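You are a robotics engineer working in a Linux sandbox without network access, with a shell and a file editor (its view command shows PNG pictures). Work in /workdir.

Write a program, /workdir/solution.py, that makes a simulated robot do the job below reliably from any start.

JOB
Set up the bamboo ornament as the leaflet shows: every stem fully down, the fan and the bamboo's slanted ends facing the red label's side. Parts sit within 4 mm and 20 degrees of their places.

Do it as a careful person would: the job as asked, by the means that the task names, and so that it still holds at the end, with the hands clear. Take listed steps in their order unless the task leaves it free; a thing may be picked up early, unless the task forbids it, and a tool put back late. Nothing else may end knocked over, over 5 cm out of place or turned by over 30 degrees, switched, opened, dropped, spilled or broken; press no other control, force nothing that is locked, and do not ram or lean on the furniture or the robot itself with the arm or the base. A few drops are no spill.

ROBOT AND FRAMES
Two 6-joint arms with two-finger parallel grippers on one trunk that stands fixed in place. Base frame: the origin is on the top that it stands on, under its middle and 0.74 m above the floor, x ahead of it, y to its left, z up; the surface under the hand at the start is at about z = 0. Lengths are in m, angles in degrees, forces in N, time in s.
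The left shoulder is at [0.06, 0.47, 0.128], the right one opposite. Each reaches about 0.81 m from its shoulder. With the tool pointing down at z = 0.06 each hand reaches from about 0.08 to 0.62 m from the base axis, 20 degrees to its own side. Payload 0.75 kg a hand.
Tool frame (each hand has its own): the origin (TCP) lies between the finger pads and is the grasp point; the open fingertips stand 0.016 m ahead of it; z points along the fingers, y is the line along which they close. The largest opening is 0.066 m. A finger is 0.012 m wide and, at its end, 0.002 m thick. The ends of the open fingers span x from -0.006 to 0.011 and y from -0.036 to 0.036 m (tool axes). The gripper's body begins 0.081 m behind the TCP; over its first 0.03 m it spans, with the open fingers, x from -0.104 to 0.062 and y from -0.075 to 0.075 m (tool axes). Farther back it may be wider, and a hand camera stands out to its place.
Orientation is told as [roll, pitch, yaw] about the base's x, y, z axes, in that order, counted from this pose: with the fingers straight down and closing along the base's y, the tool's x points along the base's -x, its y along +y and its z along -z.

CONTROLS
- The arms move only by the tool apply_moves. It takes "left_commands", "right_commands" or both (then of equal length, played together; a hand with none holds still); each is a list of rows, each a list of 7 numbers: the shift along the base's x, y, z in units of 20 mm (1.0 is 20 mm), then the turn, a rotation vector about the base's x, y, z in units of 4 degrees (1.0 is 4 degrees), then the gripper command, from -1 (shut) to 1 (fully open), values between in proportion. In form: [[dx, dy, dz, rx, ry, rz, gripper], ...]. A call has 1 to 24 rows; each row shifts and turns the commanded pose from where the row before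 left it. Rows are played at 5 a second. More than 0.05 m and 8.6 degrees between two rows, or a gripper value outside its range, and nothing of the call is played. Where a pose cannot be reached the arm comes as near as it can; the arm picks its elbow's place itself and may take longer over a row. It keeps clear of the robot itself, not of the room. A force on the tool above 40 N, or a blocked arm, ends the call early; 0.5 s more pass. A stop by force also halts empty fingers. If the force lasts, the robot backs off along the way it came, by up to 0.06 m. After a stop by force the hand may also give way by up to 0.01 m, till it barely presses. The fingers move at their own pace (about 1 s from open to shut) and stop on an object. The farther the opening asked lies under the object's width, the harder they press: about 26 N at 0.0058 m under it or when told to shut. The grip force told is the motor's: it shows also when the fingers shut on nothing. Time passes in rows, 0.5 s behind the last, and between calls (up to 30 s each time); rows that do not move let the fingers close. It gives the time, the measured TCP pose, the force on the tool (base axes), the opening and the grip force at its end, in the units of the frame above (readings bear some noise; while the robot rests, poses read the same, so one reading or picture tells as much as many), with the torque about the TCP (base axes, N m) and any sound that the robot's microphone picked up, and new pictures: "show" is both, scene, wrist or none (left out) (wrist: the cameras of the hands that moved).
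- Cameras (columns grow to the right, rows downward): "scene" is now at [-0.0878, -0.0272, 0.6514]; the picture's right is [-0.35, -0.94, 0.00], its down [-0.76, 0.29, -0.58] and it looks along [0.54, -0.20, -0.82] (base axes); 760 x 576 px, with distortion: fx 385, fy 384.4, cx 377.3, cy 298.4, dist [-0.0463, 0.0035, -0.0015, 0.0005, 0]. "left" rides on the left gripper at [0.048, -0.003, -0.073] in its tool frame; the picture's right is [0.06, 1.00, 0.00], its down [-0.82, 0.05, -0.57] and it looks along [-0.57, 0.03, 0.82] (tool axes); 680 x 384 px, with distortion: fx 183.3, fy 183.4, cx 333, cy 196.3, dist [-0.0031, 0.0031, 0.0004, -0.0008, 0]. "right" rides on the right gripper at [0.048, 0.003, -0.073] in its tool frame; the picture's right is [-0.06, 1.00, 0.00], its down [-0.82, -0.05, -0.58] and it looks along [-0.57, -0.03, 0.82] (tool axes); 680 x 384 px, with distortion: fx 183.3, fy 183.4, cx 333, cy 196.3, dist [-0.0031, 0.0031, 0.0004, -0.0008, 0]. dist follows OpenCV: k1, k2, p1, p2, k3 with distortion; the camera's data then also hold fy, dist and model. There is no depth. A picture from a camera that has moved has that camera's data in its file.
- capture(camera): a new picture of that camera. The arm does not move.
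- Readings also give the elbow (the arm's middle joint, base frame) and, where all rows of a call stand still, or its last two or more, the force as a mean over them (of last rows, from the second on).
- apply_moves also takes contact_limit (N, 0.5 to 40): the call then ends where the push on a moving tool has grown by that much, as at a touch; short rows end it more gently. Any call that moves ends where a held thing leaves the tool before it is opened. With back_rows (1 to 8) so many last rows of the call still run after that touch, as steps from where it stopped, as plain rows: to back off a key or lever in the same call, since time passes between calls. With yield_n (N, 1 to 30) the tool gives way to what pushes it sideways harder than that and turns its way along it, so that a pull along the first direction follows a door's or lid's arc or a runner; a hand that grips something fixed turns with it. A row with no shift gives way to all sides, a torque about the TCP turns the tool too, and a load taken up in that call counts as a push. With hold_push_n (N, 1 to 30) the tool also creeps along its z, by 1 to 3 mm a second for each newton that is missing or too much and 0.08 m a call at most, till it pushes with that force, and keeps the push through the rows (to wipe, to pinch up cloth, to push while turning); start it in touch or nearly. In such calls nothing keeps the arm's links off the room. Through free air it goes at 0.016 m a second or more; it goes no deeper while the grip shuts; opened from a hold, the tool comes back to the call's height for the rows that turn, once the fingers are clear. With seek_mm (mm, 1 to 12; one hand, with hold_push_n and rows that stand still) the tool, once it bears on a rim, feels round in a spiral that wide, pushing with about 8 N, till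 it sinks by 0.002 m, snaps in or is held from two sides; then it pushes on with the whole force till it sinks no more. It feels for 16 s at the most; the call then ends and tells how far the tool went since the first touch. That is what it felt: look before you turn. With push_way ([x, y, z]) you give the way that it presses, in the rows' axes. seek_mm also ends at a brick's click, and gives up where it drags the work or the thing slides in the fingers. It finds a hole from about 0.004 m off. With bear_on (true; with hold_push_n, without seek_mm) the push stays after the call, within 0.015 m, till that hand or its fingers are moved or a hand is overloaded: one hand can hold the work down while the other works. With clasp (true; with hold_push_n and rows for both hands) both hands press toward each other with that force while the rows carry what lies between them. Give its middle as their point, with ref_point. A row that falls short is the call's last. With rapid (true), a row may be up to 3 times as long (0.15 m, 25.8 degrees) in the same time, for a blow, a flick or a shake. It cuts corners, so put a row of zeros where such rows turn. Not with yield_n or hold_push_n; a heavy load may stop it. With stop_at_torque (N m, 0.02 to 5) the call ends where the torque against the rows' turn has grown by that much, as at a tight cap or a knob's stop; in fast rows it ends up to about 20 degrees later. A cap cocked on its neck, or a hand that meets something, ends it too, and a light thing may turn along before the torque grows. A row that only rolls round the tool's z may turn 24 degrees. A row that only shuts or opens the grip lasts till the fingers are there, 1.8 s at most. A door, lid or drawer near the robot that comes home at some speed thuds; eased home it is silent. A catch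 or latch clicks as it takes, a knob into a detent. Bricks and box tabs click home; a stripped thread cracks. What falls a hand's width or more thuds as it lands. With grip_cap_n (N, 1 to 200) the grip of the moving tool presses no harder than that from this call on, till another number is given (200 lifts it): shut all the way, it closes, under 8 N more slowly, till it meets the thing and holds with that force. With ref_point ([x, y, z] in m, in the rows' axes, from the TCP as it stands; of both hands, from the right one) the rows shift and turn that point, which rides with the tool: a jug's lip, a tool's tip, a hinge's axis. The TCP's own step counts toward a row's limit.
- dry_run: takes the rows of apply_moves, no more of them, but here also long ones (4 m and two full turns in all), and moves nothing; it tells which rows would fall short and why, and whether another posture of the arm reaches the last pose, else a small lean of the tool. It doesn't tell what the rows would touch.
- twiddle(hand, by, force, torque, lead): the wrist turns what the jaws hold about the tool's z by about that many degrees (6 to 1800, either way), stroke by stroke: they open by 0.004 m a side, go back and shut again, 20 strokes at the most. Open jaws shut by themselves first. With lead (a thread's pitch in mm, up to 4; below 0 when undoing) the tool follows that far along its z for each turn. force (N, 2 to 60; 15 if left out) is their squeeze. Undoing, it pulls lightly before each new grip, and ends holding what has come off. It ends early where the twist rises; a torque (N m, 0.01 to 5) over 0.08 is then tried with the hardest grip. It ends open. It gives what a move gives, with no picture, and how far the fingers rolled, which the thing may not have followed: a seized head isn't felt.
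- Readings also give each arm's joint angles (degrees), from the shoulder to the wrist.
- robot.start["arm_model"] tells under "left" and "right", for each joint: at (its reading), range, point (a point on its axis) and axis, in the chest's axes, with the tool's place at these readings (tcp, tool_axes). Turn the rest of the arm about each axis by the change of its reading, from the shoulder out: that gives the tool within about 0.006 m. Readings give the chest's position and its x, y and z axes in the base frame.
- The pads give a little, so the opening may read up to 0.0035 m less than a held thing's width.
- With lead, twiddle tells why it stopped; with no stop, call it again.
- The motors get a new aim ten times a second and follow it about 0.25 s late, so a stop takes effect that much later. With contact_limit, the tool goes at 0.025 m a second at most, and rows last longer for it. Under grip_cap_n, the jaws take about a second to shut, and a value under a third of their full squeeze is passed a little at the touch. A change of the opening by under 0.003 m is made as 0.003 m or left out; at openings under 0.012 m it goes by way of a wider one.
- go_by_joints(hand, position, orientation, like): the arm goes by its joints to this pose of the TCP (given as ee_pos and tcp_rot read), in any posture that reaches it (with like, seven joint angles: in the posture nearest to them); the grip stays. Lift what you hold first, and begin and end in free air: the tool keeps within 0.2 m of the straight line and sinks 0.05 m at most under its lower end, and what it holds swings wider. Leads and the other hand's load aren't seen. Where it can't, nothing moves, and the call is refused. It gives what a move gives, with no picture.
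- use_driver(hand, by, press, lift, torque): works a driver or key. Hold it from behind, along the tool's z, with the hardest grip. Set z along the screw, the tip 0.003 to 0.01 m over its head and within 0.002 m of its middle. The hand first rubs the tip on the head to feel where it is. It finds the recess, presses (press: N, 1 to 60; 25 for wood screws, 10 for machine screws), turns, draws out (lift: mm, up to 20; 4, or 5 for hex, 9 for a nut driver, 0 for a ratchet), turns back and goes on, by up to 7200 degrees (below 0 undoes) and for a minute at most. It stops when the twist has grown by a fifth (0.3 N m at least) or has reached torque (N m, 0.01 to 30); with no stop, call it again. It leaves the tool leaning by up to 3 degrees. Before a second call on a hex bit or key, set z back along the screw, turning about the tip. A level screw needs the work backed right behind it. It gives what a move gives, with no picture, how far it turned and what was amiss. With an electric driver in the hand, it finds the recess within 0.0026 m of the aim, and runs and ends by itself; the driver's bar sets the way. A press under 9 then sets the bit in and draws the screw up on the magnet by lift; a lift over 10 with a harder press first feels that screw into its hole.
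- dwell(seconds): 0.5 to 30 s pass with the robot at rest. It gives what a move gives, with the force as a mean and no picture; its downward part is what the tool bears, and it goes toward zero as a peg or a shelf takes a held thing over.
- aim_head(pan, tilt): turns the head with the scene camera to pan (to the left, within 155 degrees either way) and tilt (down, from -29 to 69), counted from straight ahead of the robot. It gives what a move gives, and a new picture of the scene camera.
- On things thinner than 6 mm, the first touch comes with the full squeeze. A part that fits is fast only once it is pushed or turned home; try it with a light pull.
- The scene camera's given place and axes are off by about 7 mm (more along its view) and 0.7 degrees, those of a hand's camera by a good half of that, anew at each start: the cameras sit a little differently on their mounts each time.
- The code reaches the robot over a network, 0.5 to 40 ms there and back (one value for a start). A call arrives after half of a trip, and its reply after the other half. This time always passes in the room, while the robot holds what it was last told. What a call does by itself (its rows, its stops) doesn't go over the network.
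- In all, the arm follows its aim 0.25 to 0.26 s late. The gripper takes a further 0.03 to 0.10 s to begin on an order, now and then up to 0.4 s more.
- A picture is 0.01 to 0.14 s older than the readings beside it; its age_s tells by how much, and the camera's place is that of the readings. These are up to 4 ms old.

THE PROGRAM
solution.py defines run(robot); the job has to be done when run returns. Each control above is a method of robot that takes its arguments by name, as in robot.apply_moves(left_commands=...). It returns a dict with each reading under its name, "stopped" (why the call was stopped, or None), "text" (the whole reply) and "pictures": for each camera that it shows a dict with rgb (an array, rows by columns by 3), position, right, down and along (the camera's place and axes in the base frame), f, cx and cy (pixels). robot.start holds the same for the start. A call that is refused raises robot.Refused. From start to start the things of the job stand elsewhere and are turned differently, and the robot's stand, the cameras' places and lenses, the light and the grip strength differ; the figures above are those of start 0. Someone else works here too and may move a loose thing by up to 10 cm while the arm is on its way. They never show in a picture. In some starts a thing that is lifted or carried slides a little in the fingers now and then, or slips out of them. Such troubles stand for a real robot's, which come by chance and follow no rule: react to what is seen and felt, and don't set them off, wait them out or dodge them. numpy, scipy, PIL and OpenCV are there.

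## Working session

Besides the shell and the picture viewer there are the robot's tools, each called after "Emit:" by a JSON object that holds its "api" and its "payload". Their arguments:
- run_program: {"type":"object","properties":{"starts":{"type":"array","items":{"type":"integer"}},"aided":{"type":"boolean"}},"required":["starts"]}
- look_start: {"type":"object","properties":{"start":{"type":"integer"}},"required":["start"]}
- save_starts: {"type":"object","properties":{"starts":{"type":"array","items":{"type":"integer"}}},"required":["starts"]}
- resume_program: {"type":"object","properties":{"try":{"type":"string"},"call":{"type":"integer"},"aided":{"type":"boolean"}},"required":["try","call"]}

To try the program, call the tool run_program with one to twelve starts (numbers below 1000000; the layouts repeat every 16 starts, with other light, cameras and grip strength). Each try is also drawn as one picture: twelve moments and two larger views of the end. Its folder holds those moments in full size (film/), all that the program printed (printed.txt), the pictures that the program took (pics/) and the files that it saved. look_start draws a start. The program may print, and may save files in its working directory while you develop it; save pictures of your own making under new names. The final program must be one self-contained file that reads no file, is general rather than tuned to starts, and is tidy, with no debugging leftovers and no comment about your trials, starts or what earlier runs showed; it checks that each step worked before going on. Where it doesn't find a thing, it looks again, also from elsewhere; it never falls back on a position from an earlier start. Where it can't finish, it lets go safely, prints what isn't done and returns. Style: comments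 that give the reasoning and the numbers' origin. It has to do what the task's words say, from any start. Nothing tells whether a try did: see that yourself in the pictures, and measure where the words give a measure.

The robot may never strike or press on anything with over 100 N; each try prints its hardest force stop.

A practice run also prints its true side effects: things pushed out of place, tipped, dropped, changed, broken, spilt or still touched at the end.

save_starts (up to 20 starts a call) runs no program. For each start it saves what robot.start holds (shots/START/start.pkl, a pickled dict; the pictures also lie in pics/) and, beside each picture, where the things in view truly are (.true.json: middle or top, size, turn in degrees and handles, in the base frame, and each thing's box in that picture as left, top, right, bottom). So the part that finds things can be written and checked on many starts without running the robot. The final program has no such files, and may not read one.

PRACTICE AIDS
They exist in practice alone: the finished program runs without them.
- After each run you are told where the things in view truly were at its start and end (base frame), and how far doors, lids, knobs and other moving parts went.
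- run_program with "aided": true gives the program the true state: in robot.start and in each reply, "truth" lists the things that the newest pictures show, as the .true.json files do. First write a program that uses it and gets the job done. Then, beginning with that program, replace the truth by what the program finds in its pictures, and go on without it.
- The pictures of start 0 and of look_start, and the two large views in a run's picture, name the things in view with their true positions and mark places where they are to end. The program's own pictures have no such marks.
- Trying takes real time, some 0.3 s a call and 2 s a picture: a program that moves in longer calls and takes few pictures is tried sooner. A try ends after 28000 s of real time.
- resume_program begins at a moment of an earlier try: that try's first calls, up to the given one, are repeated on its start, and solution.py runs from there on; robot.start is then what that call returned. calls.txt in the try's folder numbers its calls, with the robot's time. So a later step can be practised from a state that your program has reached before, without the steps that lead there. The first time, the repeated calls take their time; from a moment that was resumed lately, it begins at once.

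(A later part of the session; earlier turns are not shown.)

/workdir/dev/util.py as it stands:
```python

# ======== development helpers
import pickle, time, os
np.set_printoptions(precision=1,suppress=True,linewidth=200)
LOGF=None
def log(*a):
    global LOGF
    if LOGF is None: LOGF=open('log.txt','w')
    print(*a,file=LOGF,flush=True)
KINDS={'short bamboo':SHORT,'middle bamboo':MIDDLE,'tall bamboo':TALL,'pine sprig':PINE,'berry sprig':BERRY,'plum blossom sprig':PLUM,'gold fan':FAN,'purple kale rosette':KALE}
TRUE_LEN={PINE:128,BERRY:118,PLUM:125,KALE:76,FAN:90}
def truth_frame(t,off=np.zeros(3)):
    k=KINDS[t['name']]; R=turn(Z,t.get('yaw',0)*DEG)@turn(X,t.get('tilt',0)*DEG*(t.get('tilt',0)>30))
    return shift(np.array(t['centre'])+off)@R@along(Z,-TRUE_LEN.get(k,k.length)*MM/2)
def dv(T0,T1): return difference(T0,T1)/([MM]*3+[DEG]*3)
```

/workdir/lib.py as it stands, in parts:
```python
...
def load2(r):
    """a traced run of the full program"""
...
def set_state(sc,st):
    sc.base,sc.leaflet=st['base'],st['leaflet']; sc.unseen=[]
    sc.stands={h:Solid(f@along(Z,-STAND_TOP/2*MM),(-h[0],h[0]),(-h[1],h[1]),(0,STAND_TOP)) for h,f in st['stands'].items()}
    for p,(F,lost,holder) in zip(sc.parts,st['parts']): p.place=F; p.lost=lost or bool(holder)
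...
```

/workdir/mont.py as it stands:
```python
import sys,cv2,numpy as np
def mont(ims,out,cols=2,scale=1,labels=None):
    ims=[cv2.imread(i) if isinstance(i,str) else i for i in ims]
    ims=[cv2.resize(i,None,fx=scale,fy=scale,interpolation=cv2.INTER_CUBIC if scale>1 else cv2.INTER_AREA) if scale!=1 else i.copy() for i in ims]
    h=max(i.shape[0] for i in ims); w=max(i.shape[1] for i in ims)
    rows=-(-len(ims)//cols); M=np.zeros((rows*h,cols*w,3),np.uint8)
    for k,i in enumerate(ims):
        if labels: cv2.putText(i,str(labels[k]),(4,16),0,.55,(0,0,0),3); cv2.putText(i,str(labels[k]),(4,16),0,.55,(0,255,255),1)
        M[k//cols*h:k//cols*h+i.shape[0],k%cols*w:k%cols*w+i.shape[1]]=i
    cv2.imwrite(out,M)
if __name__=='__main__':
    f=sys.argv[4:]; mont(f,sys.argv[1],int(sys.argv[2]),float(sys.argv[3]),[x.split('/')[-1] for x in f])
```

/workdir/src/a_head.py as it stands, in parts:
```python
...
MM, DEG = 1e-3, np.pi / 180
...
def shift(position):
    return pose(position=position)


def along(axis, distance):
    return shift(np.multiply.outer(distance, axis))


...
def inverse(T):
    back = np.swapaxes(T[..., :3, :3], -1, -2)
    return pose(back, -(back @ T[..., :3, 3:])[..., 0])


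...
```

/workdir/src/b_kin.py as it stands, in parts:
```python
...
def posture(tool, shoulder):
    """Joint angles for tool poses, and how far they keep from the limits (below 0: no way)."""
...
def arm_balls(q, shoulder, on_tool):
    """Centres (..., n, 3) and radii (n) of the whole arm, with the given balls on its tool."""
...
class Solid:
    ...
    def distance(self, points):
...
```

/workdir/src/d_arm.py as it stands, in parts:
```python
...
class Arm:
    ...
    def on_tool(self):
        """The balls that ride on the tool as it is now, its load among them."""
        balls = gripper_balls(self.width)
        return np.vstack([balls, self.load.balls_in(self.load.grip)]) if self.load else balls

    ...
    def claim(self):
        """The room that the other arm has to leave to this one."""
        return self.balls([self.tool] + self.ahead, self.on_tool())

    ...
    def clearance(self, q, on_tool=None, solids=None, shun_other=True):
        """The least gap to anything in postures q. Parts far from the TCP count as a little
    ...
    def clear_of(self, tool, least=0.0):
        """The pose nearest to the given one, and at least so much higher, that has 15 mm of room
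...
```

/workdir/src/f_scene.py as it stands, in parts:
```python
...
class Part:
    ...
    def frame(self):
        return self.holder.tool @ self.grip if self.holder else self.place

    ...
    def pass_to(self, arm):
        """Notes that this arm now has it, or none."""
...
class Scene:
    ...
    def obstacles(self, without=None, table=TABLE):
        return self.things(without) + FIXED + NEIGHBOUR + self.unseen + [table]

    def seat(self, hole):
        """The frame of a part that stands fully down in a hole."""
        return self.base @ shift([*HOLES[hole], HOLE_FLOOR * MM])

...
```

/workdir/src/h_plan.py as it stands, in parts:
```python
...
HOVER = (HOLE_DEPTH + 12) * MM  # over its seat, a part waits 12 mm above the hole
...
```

Emit:
{"api": "run_program", "payload": {"starts": [48,50,51,52,53,56,57,58,91,60,61,62], "aided": true}}

```text
start 48: the program ran to its end; ended at 728 s after 323 calls; force stops 0; side effects: none; picture: runs/015_start48/film.png
truly, at the start (base frame, m): ornament base middle [0.3, -0.157, 0.034], turned -109.0 degrees; short bamboo middle [0.315, 0.073, 0.069], turned -118.0 degrees; middle bamboo middle [0.335, 0.021, 0.084], turned 2.0 degrees; tall bamboo middle [0.295, 0.124, 0.099], turned -33.0 degrees; pine sprig middle [0.382, -0.34, 0.015], turned 10.0 degrees; pine sprig middle [0.135, -0.268, 0.015], turned -168.0 degrees; plum blossom sprig middle [0.233, -0.391, 0.069], turned -92.0 degrees; berry sprig middle [0.235, -0.319, 0.065], turned -92.0 degrees; purple kale rosette middle [0.19, 0.094, 0.038], turned -163.0 degrees; gold fan middle [0.26, 0.008, 0.051], turned -28.0 degrees; wiring chart middle [0.601, 0.54, 0.163], turned -90.0 degrees; blue plug middle [0.328, 0.392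, 0.007], turned -90.0 degrees; sprig stand middle [0.272, -0.356, 0.014], turned -92.0 degrees; yellow plug middle [0.33, 0.336, 0.007], turned -90.0 degrees; yellow plug middle [0.33, 0.216, 0.007], turned -90.0 degrees; yellow lead middle [0.22, 0.276, 0.003]
truly, at the end (base frame, m): ornament base middle [0.3, -0.157, 0.034], turned -109.0 degrees; short bamboo middle [0.299, -0.175, 0.098], turned -114.0 degrees; middle bamboo middle [0.31, -0.143, 0.113], turned -112.0 degrees; tall bamboo middle [0.338, -0.17, 0.128], turned -113.0 degrees; pine sprig middle [0.325, -0.22, 0.099], turned -162.0 degrees; pine sprig middle [0.358, -0.123, 0.099], turned -120.0 degrees; plum blossom sprig middle [0.31, -0.102, 0.098], turned 177.0 degrees; berry sprig middle [0.274, -0.207, 0.094], turned 14.0 degrees; purple kale rosette middle [0.265, -0.116, 0.073], turned 27.0 degrees; gold fan middle [0.247, -0.168, 0.08], turned 71.0 degrees; sprig stand middle [0.273, -0.357, 0.014], turned -92.0 degrees; blue plug middle [0.328, 0.392, 0.007], turned -90.0 degrees; yellow plug middle [0.33, 0.336, 0.007], turned -90.0 degrees; yellow lead middle [0.22, 0.276, 0.003]; wiring chart middle [0.601, 0.54, 0.163], turned -90.0 degrees; yellow plug middle [0.33, 0.216, 0.007], turned -90.0 degrees
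Trying again: the kale rosette is not where it was
The ornament is set up.

start 50: the program ran to its end; ended at 1032 s after 470 calls; force stops 0; side effects: none; picture: runs/015_start50/film.png
truly, at the start (base frame, m): ornament base middle [0.301, -0.203, 0.034], turned -92.0 degrees; short bamboo middle [0.259, 0.022, 0.069], turned -135.0 degrees; middle bamboo middle [0.263, -0.033, 0.084], turned -15.0 degrees; tall bamboo middle [0.254, 0.077, 0.099], turned -50.0 degrees; pine sprig middle [0.143, -0.23, 0.015], turned 129.0 degrees; pine sprig middle [0.413, -0.413, 0.015], turned -57.0 degrees; plum blossom sprig middle [0.219, -0.425, 0.069], turned -78.0 degrees; berry sprig middle [0.204, -0.354, 0.065], turned -78.0 degrees; purple kale rosette middle [0.361, -0.02, 0.038], turned 54.0 degrees; gold fan middle [0.187, -0.024, 0.051], turned -45.0 degrees; wiring chart middle [0.601, 0.49, 0.163], turned -90.0 degrees; blue plug middle [0.328, 0.342, 0.007], turned -90.0 degrees; yellow plug middle [0.33, 0.286, 0.007], turned -90.0 degrees; sprig stand middle [0.249, -0.382, 0.014], turned -78.0 degrees; yellow lead middle [0.22, 0.226, 0.003]; yellow plug middle [0.33, 0.166, 0.007], turned -90.0 degrees
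truly, at the end (base frame, m): ornament base middle [0.301, -0.203, 0.034], turned -92.0 degrees; short bamboo middle [0.305, -0.22, 0.098], turned -88.0 degrees; middle bamboo middle [0.306, -0.186, 0.113], turned -95.0 degrees; tall bamboo middle [0.341, -0.205, 0.128], turned -96.0 degrees; pine sprig middle [0.342, -0.256, 0.099], turned 175.0 degrees; pine sprig middle [0.347, -0.154, 0.099], turned 43.0 degrees; plum blossom sprig middle [0.295, -0.148, 0.098], turned 104.0 degrees; berry sprig middle [0.29, -0.257, 0.094], turned 41.0 degrees; purple kale rosette middle [0.256, -0.173, 0.073], turned 1.0 degrees; gold fan middle [0.254, -0.229, 0.08], turned 87.0 degrees; sprig stand middle [0.248, -0.382, 0.014], turned -78.0 degrees; blue plug middle [0.328, 0.342, 0.007], turned -90.0 degrees; yellow plug middle [0.33, 0.286, 0.007], turned -90.0 degrees; wiring chart middle [0.601, 0.49, 0.163], turned -90.0 degrees; yellow lead middle [0.22, 0.226, 0.003]
Trying again: no way was found to take the short bamboo
Trying again: the pine sprig did not go into its hole
Trying again: the pine sprig is not seen in the fingers
The ornament is set up.

start 51: the program ran to its end; ended at 663 s after 316 calls; force stops 0; side effects: none; picture: runs/015_start51/film.png
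truly, at the start (base frame, m): ornament base middle [0.212, -0.186, 0.034], turned -24.0 degrees; short bamboo middle [0.367, 0.023, 0.069], turned -134.0 degrees; middle bamboo middle [0.372, -0.032, 0.084], turned -14.0 degrees; tall bamboo middle [0.361, 0.077, 0.099], turned -49.0 degrees; pine sprig middle [0.389, -0.221, 0.015], turned -151.0 degrees; pine sprig middle [0.23, -0.524, 0.015], turned 70.0 degrees; plum blossom sprig middle [0.344, -0.422, 0.069], turned -91.0 degrees; berry sprig middle [0.346, -0.35, 0.065], turned -91.0 degrees; purple kale rosette middle [0.201, -0.037, 0.038], turned 66.0 degrees; gold fan middle [0.296, -0.025, 0.051], turned -44.0 degrees; sprig stand middle [0.383, -0.387, 0.014], turned -91.0 degrees; wiring chart middle [0.651, 0.49, 0.163], turned -90.0 degrees; blue plug middle [0.378, 0.342, 0.007], turned -90.0 degrees; yellow plug middle [0.38, 0.286, 0.007], turned -90.0 degrees; yellow lead middle [0.27, 0.226, 0.003]; yellow plug middle [0.38, 0.166, 0.007], turned -90.0 degrees
truly, at the end (base frame, m): ornament base middle [0.212, -0.186, 0.034], turned -24.0 degrees; short bamboo middle [0.23, -0.189, 0.098], turned -28.0 degrees; middle bamboo middle [0.198, -0.175, 0.113], turned -21.0 degrees; tall bamboo middle [0.228, -0.15, 0.128], turned -30.0 degrees; pine sprig middle [0.276, -0.166, 0.099], turned -119.0 degrees; pine sprig middle [0.183, -0.126, 0.099], turned 104.0 degrees; plum blossom sprig middle [0.159, -0.171, 0.098], turned 9.0 degrees; berry sprig middle [0.259, -0.215, 0.094], turned 100.0 degrees; purple kale rosette middle [0.168, -0.217, 0.073], turned -78.0 degrees; gold fan middle [0.22, -0.24, 0.08], turned 157.0 degrees; sprig stand middle [0.381, -0.388, 0.014], turned -91.0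 degrees; blue plug middle [0.378, 0.342, 0.007], turned -90.0 degrees; yellow plug middle [0.38, 0.286, 0.007], turned -90.0 degrees; yellow lead middle [0.27, 0.226, 0.003]
The ornament is set up.

start 52: the program ran to its end; ended at 1374 s after 507 calls; force stops 0; side effects: none; picture: runs/015_start52/film.png
truly, at the start (base frame, m): ornament base middle [0.241, -0.148, 0.034], turned 117.0 degrees; short bamboo middle [0.319, 0.073, 0.069], turned -140.0 degrees; middle bamboo middle [0.319, 0.018, 0.084], turned -20.0 degrees; tall bamboo middle [0.319, 0.128, 0.099], turned -55.0 degrees; pine sprig middle [0.302, -0.375, 0.07], turned 18.0 degrees; pine sprig middle [0.269, -0.461, 0.015], turned 58.0 degrees; plum blossom sprig middle [0.229, -0.375, 0.069], turned -88.0 degrees; berry sprig middle [0.226, -0.303, 0.065], turned -88.0 degrees; purple kale rosette middle [0.147, 0.027, 0.038], turned -96.0 degrees; gold fan middle [0.244, 0.033, 0.051], turned -50.0 degrees; blue plug middle [0.328, 0.392, 0.007], turned -90.0 degrees; wiring chart middle [0.601, 0.54, 0.163], turned -90.0 degrees; yellow plug middle [0.33, 0.336, 0.007], turned -90.0 degrees; yellow plug middle [0.33, 0.216, 0.007], turned -90.0 degrees; yellow lead middle [0.22, 0.276, 0.003]; sprig stand middle [0.265, -0.337, 0.014], turned -88.0 degrees
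truly, at the end (base frame, m): ornament base middle [0.241, -0.148, 0.034], turned 117.0 degrees; short bamboo middle [0.229, -0.135, 0.098], turned 119.0 degrees; middle bamboo middle [0.244, -0.166, 0.113], turned 117.0 degrees; tall bamboo middle [0.205, -0.166, 0.128], turned 113.0 degrees; pine sprig middle [0.224, -0.214, 0.099], turned -18.0 degrees; pine sprig middle [0.179, -0.123, 0.099], turned 98.0 degrees; plum blossom sprig middle [0.273, -0.194, 0.098], turned 148.0 degrees; berry sprig middle [0.223, -0.096, 0.094], turned -108.0 degrees; purple kale rosette middle [0.295, -0.152, 0.073], turned 21.0 degrees; gold fan middle [0.269, -0.103, 0.08], turned -59.0 degrees; blue plug middle [0.328, 0.392, 0.007], turned -90.0 degrees; sprig stand middle [0.263, -0.337, 0.014], turned -88.0 degrees; yellow plug middle [0.33, 0.336, 0.007], turned -90.0 degrees; yellow lead middle [0.22, 0.276, 0.003]; wiring chart middle [0.601, 0.54, 0.163], turned -90.0 degrees; yellow plug middle [0.33, 0.216, 0.007], turned -90.0 degrees
Trying again: no way was found to take the short bamboo
Trying again: no way was found to take the short bamboo
Trying again: no way was found to take the short bamboo
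Trying again: no way was found to take the short bamboo
Trying again: no way was found to take the short bamboo
Trying again: no way was found to take the short bamboo
The ornament is set up.

start 53: the program ran to its end; ended at 652 s after 306 calls; force stops 0; side effects: none; picture: runs/015_start53/film.png
truly, at the start (base frame, m): ornament base middle [0.287, -0.139, 0.034], turned -83.0 degrees; short bamboo middle [0.257, 0.074, 0.069], turned -118.0 degrees; middle bamboo middle [0.277, 0.023, 0.084], turned 2.0 degrees; tall bamboo middle [0.237, 0.125, 0.099], turned -33.0 degrees; pine sprig middle [0.162, -0.258, 0.015], turned 23.0 degrees; pine sprig middle [0.12, -0.142, 0.015], turned 104.0 degrees; plum blossom sprig middle [0.28, -0.434, 0.069], turned -89.0 degrees; berry sprig middle [0.279, -0.362, 0.065], turned -89.0 degrees; purple kale rosette middle [0.369, 0.122, 0.038], turned -60.0 degrees; gold fan middle [0.202, 0.009, 0.051], turned -28.0 degrees; bamboo stand middle [0.225, 0.061, 0.014], turned -68.0 degrees; sprig stand middle [0.317, -0.398, 0.014], turned -89.0 degrees; yellow plug middle [0.33, 0.216, 0.007], turned -90.0 degrees; ornament leaflet middle [0.523, -0.24, 0.133], turned -85.0 degrees; yellow lead middle [0.219, 0.276, 0.003]; yellow plug middle [0.33, 0.336, 0.007], turned -90.0 degrees
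truly, at the end (base frame, m): ornament base middle [0.287, -0.139, 0.034], turned -83.0 degrees; short bamboo middle [0.294, -0.156, 0.098], turned -82.0 degrees; middle bamboo middle [0.29, -0.122, 0.113], turned -82.0 degrees; tall bamboo middle [0.326, -0.134, 0.128], turned -88.0 degrees; pine sprig middle [0.324, -0.083, 0.099], turned 43.0 degrees; pine sprig middle [0.337, -0.184, 0.099], turned 23.0 degrees; plum blossom sprig middle [0.272, -0.086, 0.098], turned -40.0 degrees; berry sprig middle [0.286, -0.195, 0.094], turned 38.0 degrees; purple kale rosette middle [0.237, -0.117, 0.073], turned -97.0 degrees; gold fan middle [0.244, -0.173, 0.08], turned 96.0 degrees; sprig stand middle [0.318, -0.398, 0.014], turned -89.0 degrees; blue plug middle [0.328, 0.392, 0.007], turned -90.0 degrees; yellow plug middle [0.33, 0.336, 0.007], turned -90.0 degrees; wiring chart middle [0.601, 0.54, 0.163], turned -90.0 degrees; yellow lead middle [0.219, 0.276, 0.003]; ornament leaflet middle [0.523, -0.24, 0.133], turned -85.0 degrees
The ornament is set up.

start 56: the program ran to its end; ended at 736 s after 359 calls; force stops 0; side effects: none; picture: runs/015_start56/film.png
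truly, at the start (base frame, m): ornament base middle [0.222, -0.164, 0.034], turned 127.0 degrees; short bamboo middle [0.408, 0.077, 0.069], turned -138.0 degrees; middle bamboo middle [0.41, 0.022, 0.084], turned -18.0 degrees; tall bamboo middle [0.406, 0.132, 0.099], turned -53.0 degrees; pine sprig middle [0.225, -0.366, 0.015], turned -163.0 degrees; pine sprig middle [0.387, -0.113, 0.015], turned -178.0 degrees; plum blossom sprig middle [0.309, -0.418, 0.069], turned -86.0 degrees; berry sprig middle [0.304, -0.346, 0.065], turned -86.0 degrees; purple kale rosette middle [0.137, 0.12, 0.038], turned -104.0 degrees; gold fan middle [0.335, 0.034, 0.051], turned -48.0 degrees; blue plug middle [0.378, 0.392, 0.007], turned -90.0 degrees; sprig stand middle [0.344, -0.379, 0.014], turned -86.0 degrees; yellow plug middle [0.38, 0.336, 0.007], turned -90.0 degrees; wiring chart middle [0.651, 0.54, 0.163], turned -90.0 degrees; yellow lead middle [0.27, 0.276, 0.003]; yellow plug middle [0.38, 0.216, 0.007], turned -90.0 degrees
truly, at the end (base frame, m): ornament base middle [0.222, -0.164, 0.034], turned 127.0 degrees; short bamboo middle [0.207, -0.153, 0.098], turned 134.0 degrees; middle bamboo middle [0.228, -0.181, 0.113], turned 127.0 degrees; tall bamboo middle [0.19, -0.189, 0.128], turned 123.0 degrees; pine sprig middle [0.156, -0.15, 0.099], turned 110.0 degrees; pine sprig middle [0.217, -0.232, 0.099], turned 176.0 degrees; plum blossom sprig middle [0.261, -0.204, 0.098], turned 172.0 degrees; berry sprig middle [0.194, -0.115, 0.094], turned -89.0 degrees; purple kale rosette middle [0.275, -0.159, 0.073], turned -4.0 degrees; gold fan middle [0.241, -0.114, 0.08], turned -52.0 degrees; sprig stand middle [0.343, -0.381, 0.014], turned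 -86.0 degrees; blue plug middle [0.378, 0.392, 0.007], turned -90.0 degrees; yellow plug middle [0.38, 0.336, 0.007], turned -90.0 degrees; yellow lead middle [0.27, 0.276, 0.003]
The ornament is set up.

start 57: the program ran to its end; ended at 504 s after 244 calls; force stops 0; side effects: none; picture: runs/015_start57/film.png
truly, at the start (base frame, m): ornament base middle [0.301, -0.18, 0.034], turned -161.0 degrees; short bamboo middle [0.395, 0.035, 0.069], turned -152.0 degrees; middle bamboo middle [0.384, -0.019, 0.084], turned -32.0 degrees; tall bamboo middle [0.407, 0.088, 0.099], turned -67.0 degrees; pine sprig middle [0.203, -0.36, 0.015], turned -12.0 degrees; pine sprig middle [0.344, -0.531, 0.015], turned -58.0 degrees; plum blossom sprig middle [0.298, -0.399, 0.069], turned -88.0 degrees; berry sprig middle [0.296, -0.327, 0.065], turned -88.0 degrees; purple kale rosette middle [0.12, -0.104, 0.038], turned -65.0 degrees; gold fan middle [0.314, 0.011, 0.051], turned -62.0 degrees; sprig stand middle [0.335, -0.362, 0.014], turned -88.0 degrees; blue plug middle [0.378, 0.342, 0.007], turned -90.0 degrees; yellow plug middle [0.38, 0.286, 0.007], turned -90.0 degrees; ornament leaflet middle [0.585, -0.257, 0.133], turned -99.0 degrees; wiring chart middle [0.651, 0.49, 0.163], turned -90.0 degrees; yellow lead middle [0.269, 0.226, 0.003]
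truly, at the end (base frame, m): ornament base middle [0.301, -0.18, 0.034], turned -161.0 degrees; short bamboo middle [0.287, -0.19, 0.098], turned -154.0 degrees; middle bamboo middle [0.319, -0.179, 0.113], turned -160.0 degrees; tall bamboo middle [0.314, -0.218, 0.128], turned -160.0 degrees; pine sprig middle [0.203, -0.36, 0.015], turned -12.0 degrees; pine sprig middle [0.364, -0.205, 0.099], turned -129.0 degrees; plum blossom sprig middle [0.298, -0.399, 0.069], turned -88.0 degrees; berry sprig middle [0.296, -0.327, 0.065], turned -88.0 degrees; purple kale rosette middle [0.12, -0.104, 0.038], turned -65.0 degrees; gold fan middle [0.312, 0.01, 0.051], turned -62.0 degrees; sprig stand middle [0.335, -0.362, 0.014], turned -88.0 degrees; blue plug middle [0.378, 0.342, 0.007], turned -90.0 degrees; yellow plug middle [0.38, 0.286, 0.007], turned -90.0 degrees; yellow lead middle [0.269, 0.226, 0.003]; wiring chart middle [0.651, 0.49, 0.163], turned -90.0 degrees
Trying again: no free way for the left arm
Trying again: something holds the right hand up
Trying again: something holds the right hand up
Trying again: something holds the right hand up
Trying again: something holds the right hand up
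Trying again: something holds the right hand up
Trying again: something holds the right hand up
Trying again: something holds the right hand up
Trying again: something holds the right hand up
Trying again: something holds the right hand up
Trying again: something holds the right hand up
Trying again: something holds the right hand up
Trying again: something holds the right hand up
Trying again: something holds the right hand up
Trying again: something holds the right hand up
Trying again: something holds the right hand up
Trying again: something holds the right hand up
Giving up: the pine sprig could not be set
Not in place: pine sprig, berry sprig, plum blossom sprig, gold fan, kale rosette

start 58: the program ran to its end; ended at 681 s after 334 calls; force stops 0; side effects: none; picture: runs/015_start58/film.png
truly, at the start (base frame, m): ornament base middle [0.222, -0.18, 0.034], turned -87.0 degrees; short bamboo middle [0.407, 0.003, 0.069], turned -145.0 degrees; middle bamboo middle [0.402, -0.052, 0.084], turned -25.0 degrees; tall bamboo middle [0.412, 0.058, 0.099], turned -60.0 degrees; pine sprig middle [0.195, -0.32, 0.015], turned -80.0 degrees; pine sprig middle [0.382, -0.221, 0.015], turned 64.0 degrees; plum blossom sprig middle [0.304, -0.439, 0.069], turned -95.0 degrees; berry sprig middle [0.31, -0.367, 0.065], turned -95.0 degrees; purple kale rosette middle [0.085, -0.025, 0.038], turned -76.0 degrees; gold fan middle [0.329, -0.03, 0.051], turned -55.0 degrees; sprig stand middle [0.344, -0.406, 0.014], turned -95.0 degrees; blue plug middle [0.378, 0.342, 0.007], turned -90.0 degrees; wiring chart middle [0.651, 0.49, 0.163], turned -90.0 degrees; yellow plug middle [0.38, 0.286, 0.007], turned -90.0 degrees; ornament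 leaflet middle [0.583, -0.244, 0.133], turned -89.0 degrees; yellow lead middle [0.27, 0.226, 0.003]
truly, at the end (base frame, m): ornament base middle [0.222, -0.18, 0.034], turned -87.0 degrees; short bamboo middle [0.228, -0.197, 0.098], turned -84.0 degrees; middle bamboo middle [0.227, -0.163, 0.113], turned -86.0 degrees; tall bamboo middle [0.262, -0.178, 0.128], turned -85.0 degrees; pine sprig middle [0.269, -0.229, 0.099], turned -150.0 degrees; pine sprig middle [0.263, -0.127, 0.099], turned -106.0 degrees; plum blossom sprig middle [0.211, -0.125, 0.098], turned -63.0 degrees; berry sprig middle [0.218, -0.236, 0.094], turned 36.0 degrees; purple kale rosette middle [0.175, -0.155, 0.073], turned -168.0 degrees; gold fan middle [0.178, -0.211, 0.08], turned 94.0 degrees; sprig stand middle [0.343, -0.406, 0.014], turned -95.0 degrees; blue plug middle [0.378, 0.342, 0.007], turned -90.0 degrees; yellow plug middle [0.38, 0.286, 0.007], turned -90.0 degrees; yellow lead middle [0.27, 0.226, 0.003]; wiring chart middle [0.651, 0.49, 0.163], turned -90.0 degrees
Trying again: something holds the right hand up
Trying again: something holds the right hand up
Trying again: something holds the right hand up
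The ornament is set up.

start 91: the program ran to its end; ended at 711 s after 333 calls; force stops 0; side effects: none; picture: runs/015_start91/film.png
truly, at the start (base frame, m): ornament base middle [0.147, -0.14, 0.034], turned 179.0 degrees; short bamboo middle [0.332, 0.099, 0.069], turned -124.0 degrees; middle bamboo middle [0.347, 0.046, 0.084], turned -4.0 degrees; tall bamboo middle [0.317, 0.152, 0.099], turned -39.0 degrees; pine sprig middle [0.291, -0.188, 0.015], turned -161.0 degrees; pine sprig middle [0.155, -0.285, 0.015], turned -45.0 degrees; plum blossom sprig middle [0.248, -0.389, 0.069], turned -94.0 degrees; berry sprig middle [0.254, -0.318, 0.065], turned -94.0 degrees; purple kale rosette middle [0.231, 0.168, 0.03], turned -144.0 degrees; gold fan middle [0.271, 0.04, 0.051], turned -34.0 degrees; wiring chart middle [0.601, 0.54, 0.163], turned -90.0 degrees; sprig stand middle [0.289, -0.356, 0.014], turned -94.0 degrees; blue plug middle [0.328, 0.392, 0.007], turned -90.0 degrees; yellow plug middle [0.33, 0.336, 0.007], turned -90.0 degrees; ornament leaflet middle [0.537, -0.144, 0.133], turned -96.0 degrees; yellow plug middle [0.33, 0.216, 0.007], turned -90.0 degrees
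truly, at the end (base frame, m): ornament base middle [0.147, -0.14, 0.034], turned 179.0 degrees; short bamboo middle [0.13, -0.145, 0.098], turned 174.0 degrees; middle bamboo middle [0.164, -0.146, 0.113], turned -175.0 degrees; tall bamboo middle [0.146, -0.181, 0.128], turned 179.0 degrees; pine sprig middle [0.197, -0.186, 0.099], turned -131.0 degrees; pine sprig middle [0.096, -0.183, 0.099], turned 85.0 degrees; plum blossom sprig middle [0.203, -0.134, 0.098], turned -31.0 degrees; berry sprig middle [0.093, -0.132, 0.094], turned -74.0 degrees; purple kale rosette middle [0.176, -0.095, 0.073], turned 165.0 degrees; gold fan middle [0.12, -0.094, 0.08], turned -1.0 degrees; sprig stand middle [0.289, -0.356, 0.014], turned -94.0 degrees; blue plug middle [0.328, 0.392, 0.007], turned -90.0 degrees; yellow plug middle [0.33, 0.336, 0.007], turned -90.0 degrees; yellow lead middle [0.219, 0.276, 0.003]; wiring chart middle [0.601, 0.54, 0.163], turned -90.0 degrees; yellow plug middle [0.33, 0.216, 0.007], turned -90.0 degrees
The ornament is set up.

start 60: the program ran to its end; ended at 962 s after 407 calls; force stops 0; side effects: none; picture: runs/015_start60/film.png
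truly, at the start (base frame, m): ornament base middle [0.269, -0.176, 0.034], turned 85.0 degrees; short bamboo middle [0.263, 0.082, 0.069], turned -140.0 degrees; middle bamboo middle [0.263, 0.027, 0.084], turned -20.0 degrees; tall bamboo middle [0.263, 0.137, 0.099], turned -55.0 degrees; pine sprig middle [0.378, -0.364, 0.015], turned 26.0 degrees; pine sprig middle [0.402, -0.468, 0.015], turned -133.0 degrees; plum blossom sprig middle [0.238, -0.384, 0.069], turned -88.0 degrees; berry sprig middle [0.237, -0.312, 0.065], turned -88.0 degrees; purple kale rosette middle [0.137, -0.065, 0.038], turned 114.0 degrees; gold fan middle [0.188, 0.042, 0.051], turned -50.0 degrees; wiring chart middle [0.601, 0.54, 0.163], turned -90.0 degrees; blue plug middle [0.328, 0.392, 0.007], turned -90.0 degrees; sprig stand middle [0.275, -0.347, 0.014], turned -88.0 degrees; yellow plug middle [0.33, 0.336, 0.007], turned -90.0 degrees; yellow plug middle [0.33, 0.216, 0.007], turned -90.0 degrees; yellow lead middle [0.22, 0.276, 0.003]
truly, at the end (base frame, m): ornament base middle [0.269, -0.176, 0.034], turned 85.0 degrees; short bamboo middle [0.265, -0.159, 0.098], turned 90.0 degrees; middle bamboo middle [0.263, -0.192, 0.113], turned 87.0 degrees; tall bamboo middle [0.229, -0.173, 0.128], turned 85.0 degrees; pine sprig middle [0.221, -0.223, 0.099], turned 100.0 degrees; pine sprig middle [0.23, -0.121, 0.099], turned 80.0 degrees; plum blossom sprig middle [0.272, -0.231, 0.098], turned 130.0 degrees; berry sprig middle [0.281, -0.123, 0.094], turned 148.0 degrees; purple kale rosette middle [0.312, -0.208, 0.073], turned -142.0 degrees; gold fan middle [0.317, -0.152, 0.08], turned -93.0 degrees; blue plug middle [0.328, 0.392, 0.007], turned -90.0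 degrees; sprig stand middle [0.275, -0.348, 0.014], turned -88.0 degrees; yellow plug middle [0.33, 0.336, 0.007], turned -90.0 degrees; yellow lead middle [0.22, 0.276, 0.003]; wiring chart middle [0.601, 0.54, 0.163], turned -90.0 degrees; yellow plug middle [0.33, 0.216, 0.007], turned -90.0 degrees
Trying again: the short bamboo is not seen in the fingers
The ornament is set up.

start 61: the program ran to its end; ended at 486 s after 188 calls; force stops 0; side effects: none; picture: runs/015_start61/film.png
truly, at the start (base frame, m): ornament base middle [0.36, -0.127, 0.034], turned -92.0 degrees; short bamboo middle [0.368, 0.064, 0.069], turned -137.0 degrees; middle bamboo middle [0.372, 0.009, 0.084], turned -17.0 degrees; tall bamboo middle [0.365, 0.119, 0.099], turned -52.0 degrees; pine sprig middle [0.363, -0.501, 0.015], turned -82.0 degrees; pine sprig middle [0.215, -0.129, 0.015], turned 19.0 degrees; plum blossom sprig middle [0.27, -0.418, 0.069], turned -87.0 degrees; berry sprig middle [0.266, -0.346, 0.065], turned -87.0 degrees; purple kale rosette middle [0.117, 0.111, 0.038], turned -120.0 degrees; gold fan middle [0.296, 0.02, 0.051], turned -47.0 degrees; sprig stand middle [0.306, -0.38, 0.014], turned -87.0 degrees; blue plug middle [0.378, 0.392, 0.007], turned -90.0 degrees; yellow plug middle [0.38, 0.336, 0.007], turned -90.0 degrees; wiring chart middle [0.651, 0.54, 0.163], turned -90.0 degrees; yellow lead middle [0.27, 0.276, 0.003]; yellow plug middle [0.38, 0.216, 0.007], turned -90.0 degrees
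truly, at the end (base frame, m): ornament base middle [0.36, -0.127, 0.034], turned -93.0 degrees; short bamboo middle [0.364, -0.144, 0.098], turned -89.0 degrees; middle bamboo middle [0.366, -0.11, 0.113], turned -100.0 degrees; tall bamboo middle [0.4, -0.129, 0.128], turned -88.0 degrees; pine sprig middle [0.406, -0.078, 0.099], turned 56.0 degrees; pine sprig middle [0.215, -0.129, 0.015], turned 19.0 degrees; plum blossom sprig middle [0.27, -0.418, 0.069], turned -87.0 degrees; berry sprig middle [0.266, -0.346, 0.065], turned -87.0 degrees; purple kale rosette middle [0.117, 0.111, 0.038], turned -120.0 degrees; bamboo stand middle [0.333, 0.062, 0.014], turned -87.0 degrees; ornament leaflet middle [0.576, -0.21, 0.133], turned -83.0 degrees; yellow plug middle [0.38, 0.216, 0.007], turned -90.0 degrees; yellow lead middle [0.27, 0.276, 0.003]; sprig stand middle [0.306, -0.38, 0.014], turned -87.0 degrees; blue plug middle [0.378, 0.392, 0.007], turned -90.0 degrees; yellow plug middle [0.38, 0.336, 0.007], turned -90.0 degrees
Trying again: no free way for the right arm
Trying again: no free way for the right arm
Trying again: no free way for the right arm
Trying again: no free way for the right arm
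Trying again: no free way for the right arm
Trying again: no free way for the right arm
Trying again: no free way for the right arm
Trying again: no free way for the right arm
Trying again: no free way for the right arm
Trying again: no free way for the right arm
Trying again: no free way for the right arm
Trying again: no free way for the right arm
Trying again: no free way for the right arm
Trying again: no free way for the right arm
Trying again: no free way for the right arm
Trying again: no free way for the right arm
Giving up: the pine sprig could not be set
Giving up: no free way for the right arm
Not in place: pine sprig, berry sprig, plum blossom sprig, gold fan, kale rosette

start 62: the program ran to its end; ended at 266 s after 66 calls; force stops 0; side effects: kado short is still touched; picture: runs/015_start62/film.png
truly, at the start (base frame, m): ornament base middle [0.232, -0.158, 0.034], turned 14.0 degrees; short bamboo middle [0.336, 0.067, 0.069], turned -152.0 degrees; middle bamboo middle [0.325, 0.014, 0.084], turned -32.0 degrees; tall bamboo middle [0.347, 0.121, 0.099], turned -67.0 degrees; pine sprig middle [0.393, -0.463, 0.015], turned -52.0 degrees; pine sprig middle [0.444, -0.407, 0.015], turned -143.0 degrees; plum blossom sprig middle [0.237, -0.379, 0.069], turned -90.0 degrees; berry sprig middle [0.236, -0.307, 0.065], turned -90.0 degrees; purple kale rosette middle [0.155, 0.051, 0.038], turned 52.0 degrees; gold fan middle [0.255, 0.043, 0.051], turned -62.0 degrees; wiring chart middle [0.601, 0.54, 0.163], turned -90.0 degrees; sprig stand middle [0.275, -0.343, 0.014], turned -90.0 degrees; blue plug middle [0.328, 0.392, 0.007], turned -90.0 degrees; yellow plug middle [0.33, 0.336, 0.007], turned -90.0 degrees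; yellow plug middle [0.33, 0.216, 0.007], turned -90.0 degrees; yellow lead middle [0.22, 0.276, 0.003]
truly, at the end (base frame, m): ornament base middle [0.232, -0.158, 0.034], turned 14.0 degrees; short bamboo middle [0.334, 0.069, 0.114], turned -150.0 degrees; middle bamboo middle [0.325, 0.013, 0.084], turned -32.0 degrees; tall bamboo middle [0.348, 0.121, 0.099], turned -67.0 degrees; pine sprig middle [0.393, -0.463, 0.015], turned -52.0 degrees; pine sprig middle [0.444, -0.407, 0.015], turned -143.0 degrees; plum blossom sprig middle [0.237, -0.379, 0.069], turned -90.0 degrees; berry sprig middle [0.236, -0.307, 0.065], turned -90.0 degrees; purple kale rosette middle [0.155, 0.051, 0.038], turned 52.0 degrees; gold fan middle [0.255, 0.043, 0.051], turned -62.0 degrees; bamboo stand middle [0.302, 0.074, 0.014], turned -102.0 degrees; yellow plug middle [0.33, 0.216, 0.007], turned -90.0 degrees; yellow lead middle [0.22, 0.276, 0.003]; ornament leaflet middle [0.553, -0.113, 0.133], turned -80.0 degrees; yellow plug middle [0.33, 0.336, 0.007], turned -90.0 degrees; blue plug middle [0.328, 0.392, 0.007], turned -90.0 degrees
Trying again: no free way for the right arm
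Trying again: no free way for the right arm
Trying again: no free way for the right arm
Trying again: no free way for the right arm
Trying again: no free way for the right arm
Trying again: no free way for the right arm
Trying again: no free way for the right arm
Trying again: no free way for the right arm
Trying again: no free way for the right arm
Trying again: no free way for the right arm
Trying again: no free way for the right arm
Trying again: no free way for the right arm
Trying again: no free way for the right arm
Trying again: no free way for the right arm
Trying again: no free way for the right arm
Trying again: no free way for the right arm
Giving up: the short bamboo could not be set
Giving up: no free way for the right arm
Not in place: short bamboo, middle bamboo, tall bamboo, pine sprig, pine sprig, berry sprig, plum blossom sprig, gold fan, kale rosette
```

```bash
cd /workdir; tail -n +30 runs/015_start62/log.txt | cut -c1-200 | head -20; echo ======; grep -n -B14 -m1 recover runs/015_start61/log.txt | cut -c1-200;  echo ======; grep -n -B10 -A16 -m1 recover runs/015_start57/log.txt | cut -c1-200
```

```text
       shut 26.2 22.1
      fit#40 short [17] 1.06/221 [-0.1  0.4  0.3 -0.1 -0.2 -0.8] TRUE [-0.1 -1.2 -0.4] tilt 1/1 yaw -152.0/-152
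     pick -> width 26.2 force [-1.5 -6.4  0.2]
     seating -> cost 0.1
[141 c33 cpu36 r73559] insert ('right', 'turned 0')
[142 c34 cpu42 r73574] recover ('TROUBLE', NoWay('no free way for the right arm'), [0.0262, 0.066])
     seating -> cost 0.5
[149 c35 cpu42 r73581] insert ('right', 'turned 0')
[151 c36 cpu49 r73595] recover ('TROUBLE', NoWay('no free way for the right arm'), [0.0262, 0.066])
     seating -> cost 0.7
[159 c37 cpu49 r73603] insert ('right', 'turned 0')
[160 c38 cpu55 r73611] recover ('TROUBLE', NoWay('no free way for the right arm'), [0.0262, 0.066])
     seating -> cost 2.1
[167 c39 cpu55 r73618] insert ('right', 'turned 0')
[168 c40 cpu61 r73628] recover ('TROUBLE', NoWay('no free way for the right arm'), [0.0262, 0.066])
     seating -> cost 2.4
[176 c41 cpu62 r73636] insert ('right', 'turned 0')
[177 c42 cpu66 r73644] recover ('TROUBLE', NoWay('no free way for the right arm'), [0.0262, 0.066])
     seating -> cost 2.0
[183 c43 cpu67 r73651] insert ('right', 'turned 0')
======
112-      fit#67 pine  [51, 52] 0.95/159 [-0.3 -0.7 -1.6 -0.3  0.3  0. ] TRUE [-0.5  1.6 -1.3] tilt 1/0 yaw 52.0/7
113-      fit#68 pine  [51, 52] 0.93/163 [ 3.7 -0.7 -1.6 -0.2  3.3  0. ] TRUE [-2.7  3.5 -1.3] tilt 1/3 yaw 52.0/7
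114-     sight -> foot [-1.3 -0.1 12.8] axis [ 0.6 -0.5]
115-     lower (-1.0 0.2 7.9|3.1) (0.2 -0.3 4.6|2.3) (-0.0 -0.4 2.3|3.8) (-0.0 0.2 -2.4|3.7) (0.3 -0.4 -5.7|3.8) (0.3 -0.0 -11.4|2.9) (0.1 0.0 -16.3|3.9)
116-      fit#69 pine  [53, 54] 0.88/142 [ 0.4  0.1 -1.2  0.1  0.1  0. ] TRUE [-1.4  1.2 -1.3] tilt 0/1 yaw 53.0/7
117-      fit#70 pine  [53, 54] 0.88/140 [ 1.   0.1 -1.5  0.1  0.8  0. ] TRUE [-1.7  1.5 -1. ] tilt 0/2 yaw 53.0/7
118-      fit#71 pine  [53, 54] 0.87/141 [ 1.   0.1 -1.5  0.1  0.7  0. ] TRUE [-1.7  1.5 -1. ] tilt 0/2 yaw 53.0/7
119-      fit#72 pine  [53, 54] 0.87/142 [ 0.5  0.1 -1.3  0.2  0.3  0. ] TRUE [-1.5  1.3 -1.1] tilt 0/1 yaw 53.0/7
120-     sight -> foot [  0.1   0.8 -18.7] axis [ 0.7 -0.7]
121-      fit#73 pine  [55, 56] 0.92/145 [0.1 0.3 0.5 0.6 0.4 0. ] TRUE [-1.   0.5 -0.5] tilt 0/1 yaw 56.0/7 col 0.27
122-     verify -> pine   z 0.5 yaw 100
123-[322 c144 cpu54 r73822] fill ================ 4 pine sprig
124-     first_grasp -> cost 3.1
125-[322 c144 cpu55 r73824] pick ('right', 'pine sprig', 'h82 t80 d-7 az130', 'TRUE [-0.7  0.4 -1. ] tilt 90/91 yaw 19.0/-161')
126:[334 c149 cpu63 r73845] recover ('TROUBLE', NoWay('no free way for the right arm'), [0.0445, 0.0657])
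======
67-     first_grasp -> cost 3.7
68-[248 c87 cpu49 r73721] pick ('left', 'tall bamboo', 'h146 t80 d0 az60', 'TRUE [ 1.2 -3.5  1.3] tilt 0/0 yaw -68.0/-66')
69-      fit#54 tall  [35] 0.95/199 [ 0.8 -2.7  0.8 -0.2  0.7 -1.2] TRUE [ 3.3 -1.6  0.5] tilt 0/0 yaw -68.0/-68 col 0.27
70-       settle [ 4.7  3.1  2.6 -0.2 -0.3 -0.7] 1 [-0.6  1.5  0.5 -0.2  0.1  0. ]
71-       settle [ 0.8 -0.7  0.4  0.3 -0.1  0.1] 0 [ 0.8 -0.7  0.4  0.3 -0.1  0.1]
72-       shut 24.0 29.2
73-      fit#55 tall  [36] 0.98/129 [ 0.3  0.2  0.3  0.8 -0.1  0.3] TRUE [ 2.7 -2.1 -0.7] tilt 1/1 yaw -68.0/-68
74-     pick -> width 24.0 force [ 0.6 -2.9 -5.8]
75-     seating -> cost 3.4
76-[268 c98 cpu49 r73744] insert ('left', 'turned 0')
77:[270 c99 cpu55 r73753] recover ('TROUBLE', NoWay('no free way for the left arm'), [0.0656, 0.024])
78-     seating -> cost 3.9
79-[277 c100 cpu55 r73760] insert ('left', 'turned 0')
80-      fit#56 tall  [37, 38] 0.95/218 [-0.8  0.1  0.  -0.1  0.2 -0.2] TRUE [-0.4  0.2 -0.9] tilt 0/0 yaw -160.0/-160
81-     sight -> foot [ 0.2  2.6 20.4] axis [-0.3 -0.2]
82-       settle [ 2.  -0.9 -1.8 -0.   0.2  0.3] 0 [ 2.  -0.9 -1.8 -0.   0.2  0.3]
83-      fit#57 tall  [39, 40] 0.88/213 [ 0.1  0.2 -0.5 -0.1 -0.2  1.2] TRUE [-0.9 -0.2  0.1] tilt 1/1 yaw -160.0/-159
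84-     sight -> foot [ 1.8 -1.  15.4] axis [-0.4  0.5]
85-     lower (0.3 0.8 6.6|-0.2) (-0.7 1.1 -1.9|1.0) (-0.8 -0.1 -2.0|1.9) (-0.1 -0.5 -4.2|1.8) (0.0 -0.8 -5.5|2.9) (-0.1 -1.2 -9.0|3.7) (-0.3 -1.5 -15.1|2.8) (-0.7 -0.2 -25.0|1.1)
86-      fit#58 tall  [41, 42] 0.78/174 [ 0.6 -0.2  0.5  0.2  0.2  0.5] TRUE [ 0.3  0.1 -0.5] tilt 0/0 yaw -160.0/-158
87-     sight -> foot [ -0.4   0.2 -25. ] axis [-0.3  0.2]
88-      fit#59 tall  [44, 43] 0.97/201 [ 0.5 -0.   0.   0.1 -0.2 -3.5] TRUE [-0.3 -0.4  0.5] tilt 0/0 yaw -160.0/-162 col 0.21
89-     verify -> tall   z 0.0 yaw -2
90-[309 c120 cpu59 r73819] fill ================ 3 pine sprig
91-     first_grasp -> cost 4.6
92-     first_grasp -> cost 3.5
93-[309 c120 cpu60 r73823] pick ('right', 'pine sprig', 'h82 t50 d-7 az150', 'TRUE [-3.4  0.5  1.5] tilt 90/91 yaw -58.0/126')
```

```bash
cd /workdir && cat >> lib.py <<'EOF'
def restore(r,view,call=None):
    """the state at a view (or at a later call with the same grips)"""
    D,sc,arms,V=load2(r); v=V[view]; set_state(sc,v.state); mv=D['moves']
    def at(c):
        for a in arms.values():
            for m in mv[:c][::-1]:
                if m[0]==a.side: a.reading=m[2]; a.width=m[4]; a.opening=m[4]; break
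    at(v.call)
    for p,s in zip(sc.parts,v.state['parts']):
        if s[2]: p.lost=False; p.pass_to(arms[s[2]])
    if call: at(call)
    return D,sc,arms,V
def blockers(arm,q,lim=.02):
    c,r=arm_balls(q,arm.shoulder,arm.on_tool())
    for s in arm.scene.obstacles():
        d=s.distance(c)-r
        if d.min()<lim: print('   solid',(s.frame[:3,3]/MM).round().tolist(),(s.half/MM).round().tolist(),'ball',d.argmin(),'of',len(c),round(d.min()/MM))
    oc,orr=arm.other.claim(); d=cdist(c,oc)-orr-r[:,None]
    if d.min()<lim: print('   other',round(d.min()/MM))
EOF
cat > t51.py <<'EOF'
from lib import *
D,sc,arms,V=restore('015_start62',17,35); R=arms['right']; part=R.load
tool=sc.seat(0)@along(Z,HOVER)@inverse(part.grip)
goal=posture(R.clear_of(tool,10*MM),R.shoulder)[0]
print(R.q/DEG,goal/DEG,R.clearance(np.array([R.q,goal]))/MM); blockers(R,R.q); blockers(R,goal)
print('line',(R.clearance(np.linspace(R.q,goal,30))/MM).round())
for dz in np.arange(0,.2,.02):
    q,room=posture(shift(dz*Z)@R.tool,R.shoulder); print('%.2f'%dz,(q/DEG).round(),'%.0f'%(room/DEG),'%.0f'%(R.clearance(q)/MM))
print([ (m[0],m[1] and np.round(np.sum(m[1],0)[:3]*20,1)) for m in D['moves'][30:40]])
EOF
python t51.py
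```

```text
[ 75.4  53.9  30.6 -40.4  91.1  84.4] [  40.4   11.2   96.9   36.2   90.6 -119.5] [ 4.8 17.1]
   solid [326.0, 12.0, 83.0] [14.0, 14.0, 78.0] ball 51 of 108 13
   solid [348.0, 120.0, 99.0] [14.0, 14.0, 92.0] ball 21 of 108 15
   solid [60.0, -470.0, 80.0] [72.0, 72.0, 80.0] ball 104 of 108 5
   solid [232.0, -159.0, 34.0] [75.0, 75.0, 34.0] ball 89 of 108 19
line [  5.   3.  -3. -12. -23. -20. -14. -16. -17. -14.  -6.   3.  12.   8.   4.  -1.  -5.  -8.  -8.  -7.  -6.  -5.  -4.  -2.  -0.   2.   5.   8.  12.  17.]
0.00 [ 75.  54.  31. -40.  91.  84.] 9 5
0.02 [ 75.  56.  23. -41.  96.  81.] 1 5
0.04 [ 75.  60.  11. -41. 101.  76.] -11 6
0.06 [ 75.  58.  11. -42. 103.  74.] -11 5
0.08 [ 75.  56.  11. -42. 104.  73.] -11 5
0.10 [ 75.  55.  11. -42. 105.  72.] -11 4
0.12 [ 75.  53.  11. -42. 106.  71.] -11 2
0.14 [ 75.  51.  11. -43. 107.  70.] -11 5
0.16 [ 75.  50.  11. -43. 109.  69.] -11 5
0.18 [ 75.  48.  11. -43. 110.  68.] -11 5
[('right', array([0., 0., 0.])), ('right', array([-3.7,  2.9, 44. ])), ('right', array([0., 0., 0.])), ('right', array([0., 0., 0.])), ('right', None), ('right', array([0., 0., 0.])), ('right', None), ('right', array([0., 0., 0.])), ('right', None), ('right', array([0., 0., 0.]))]
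```

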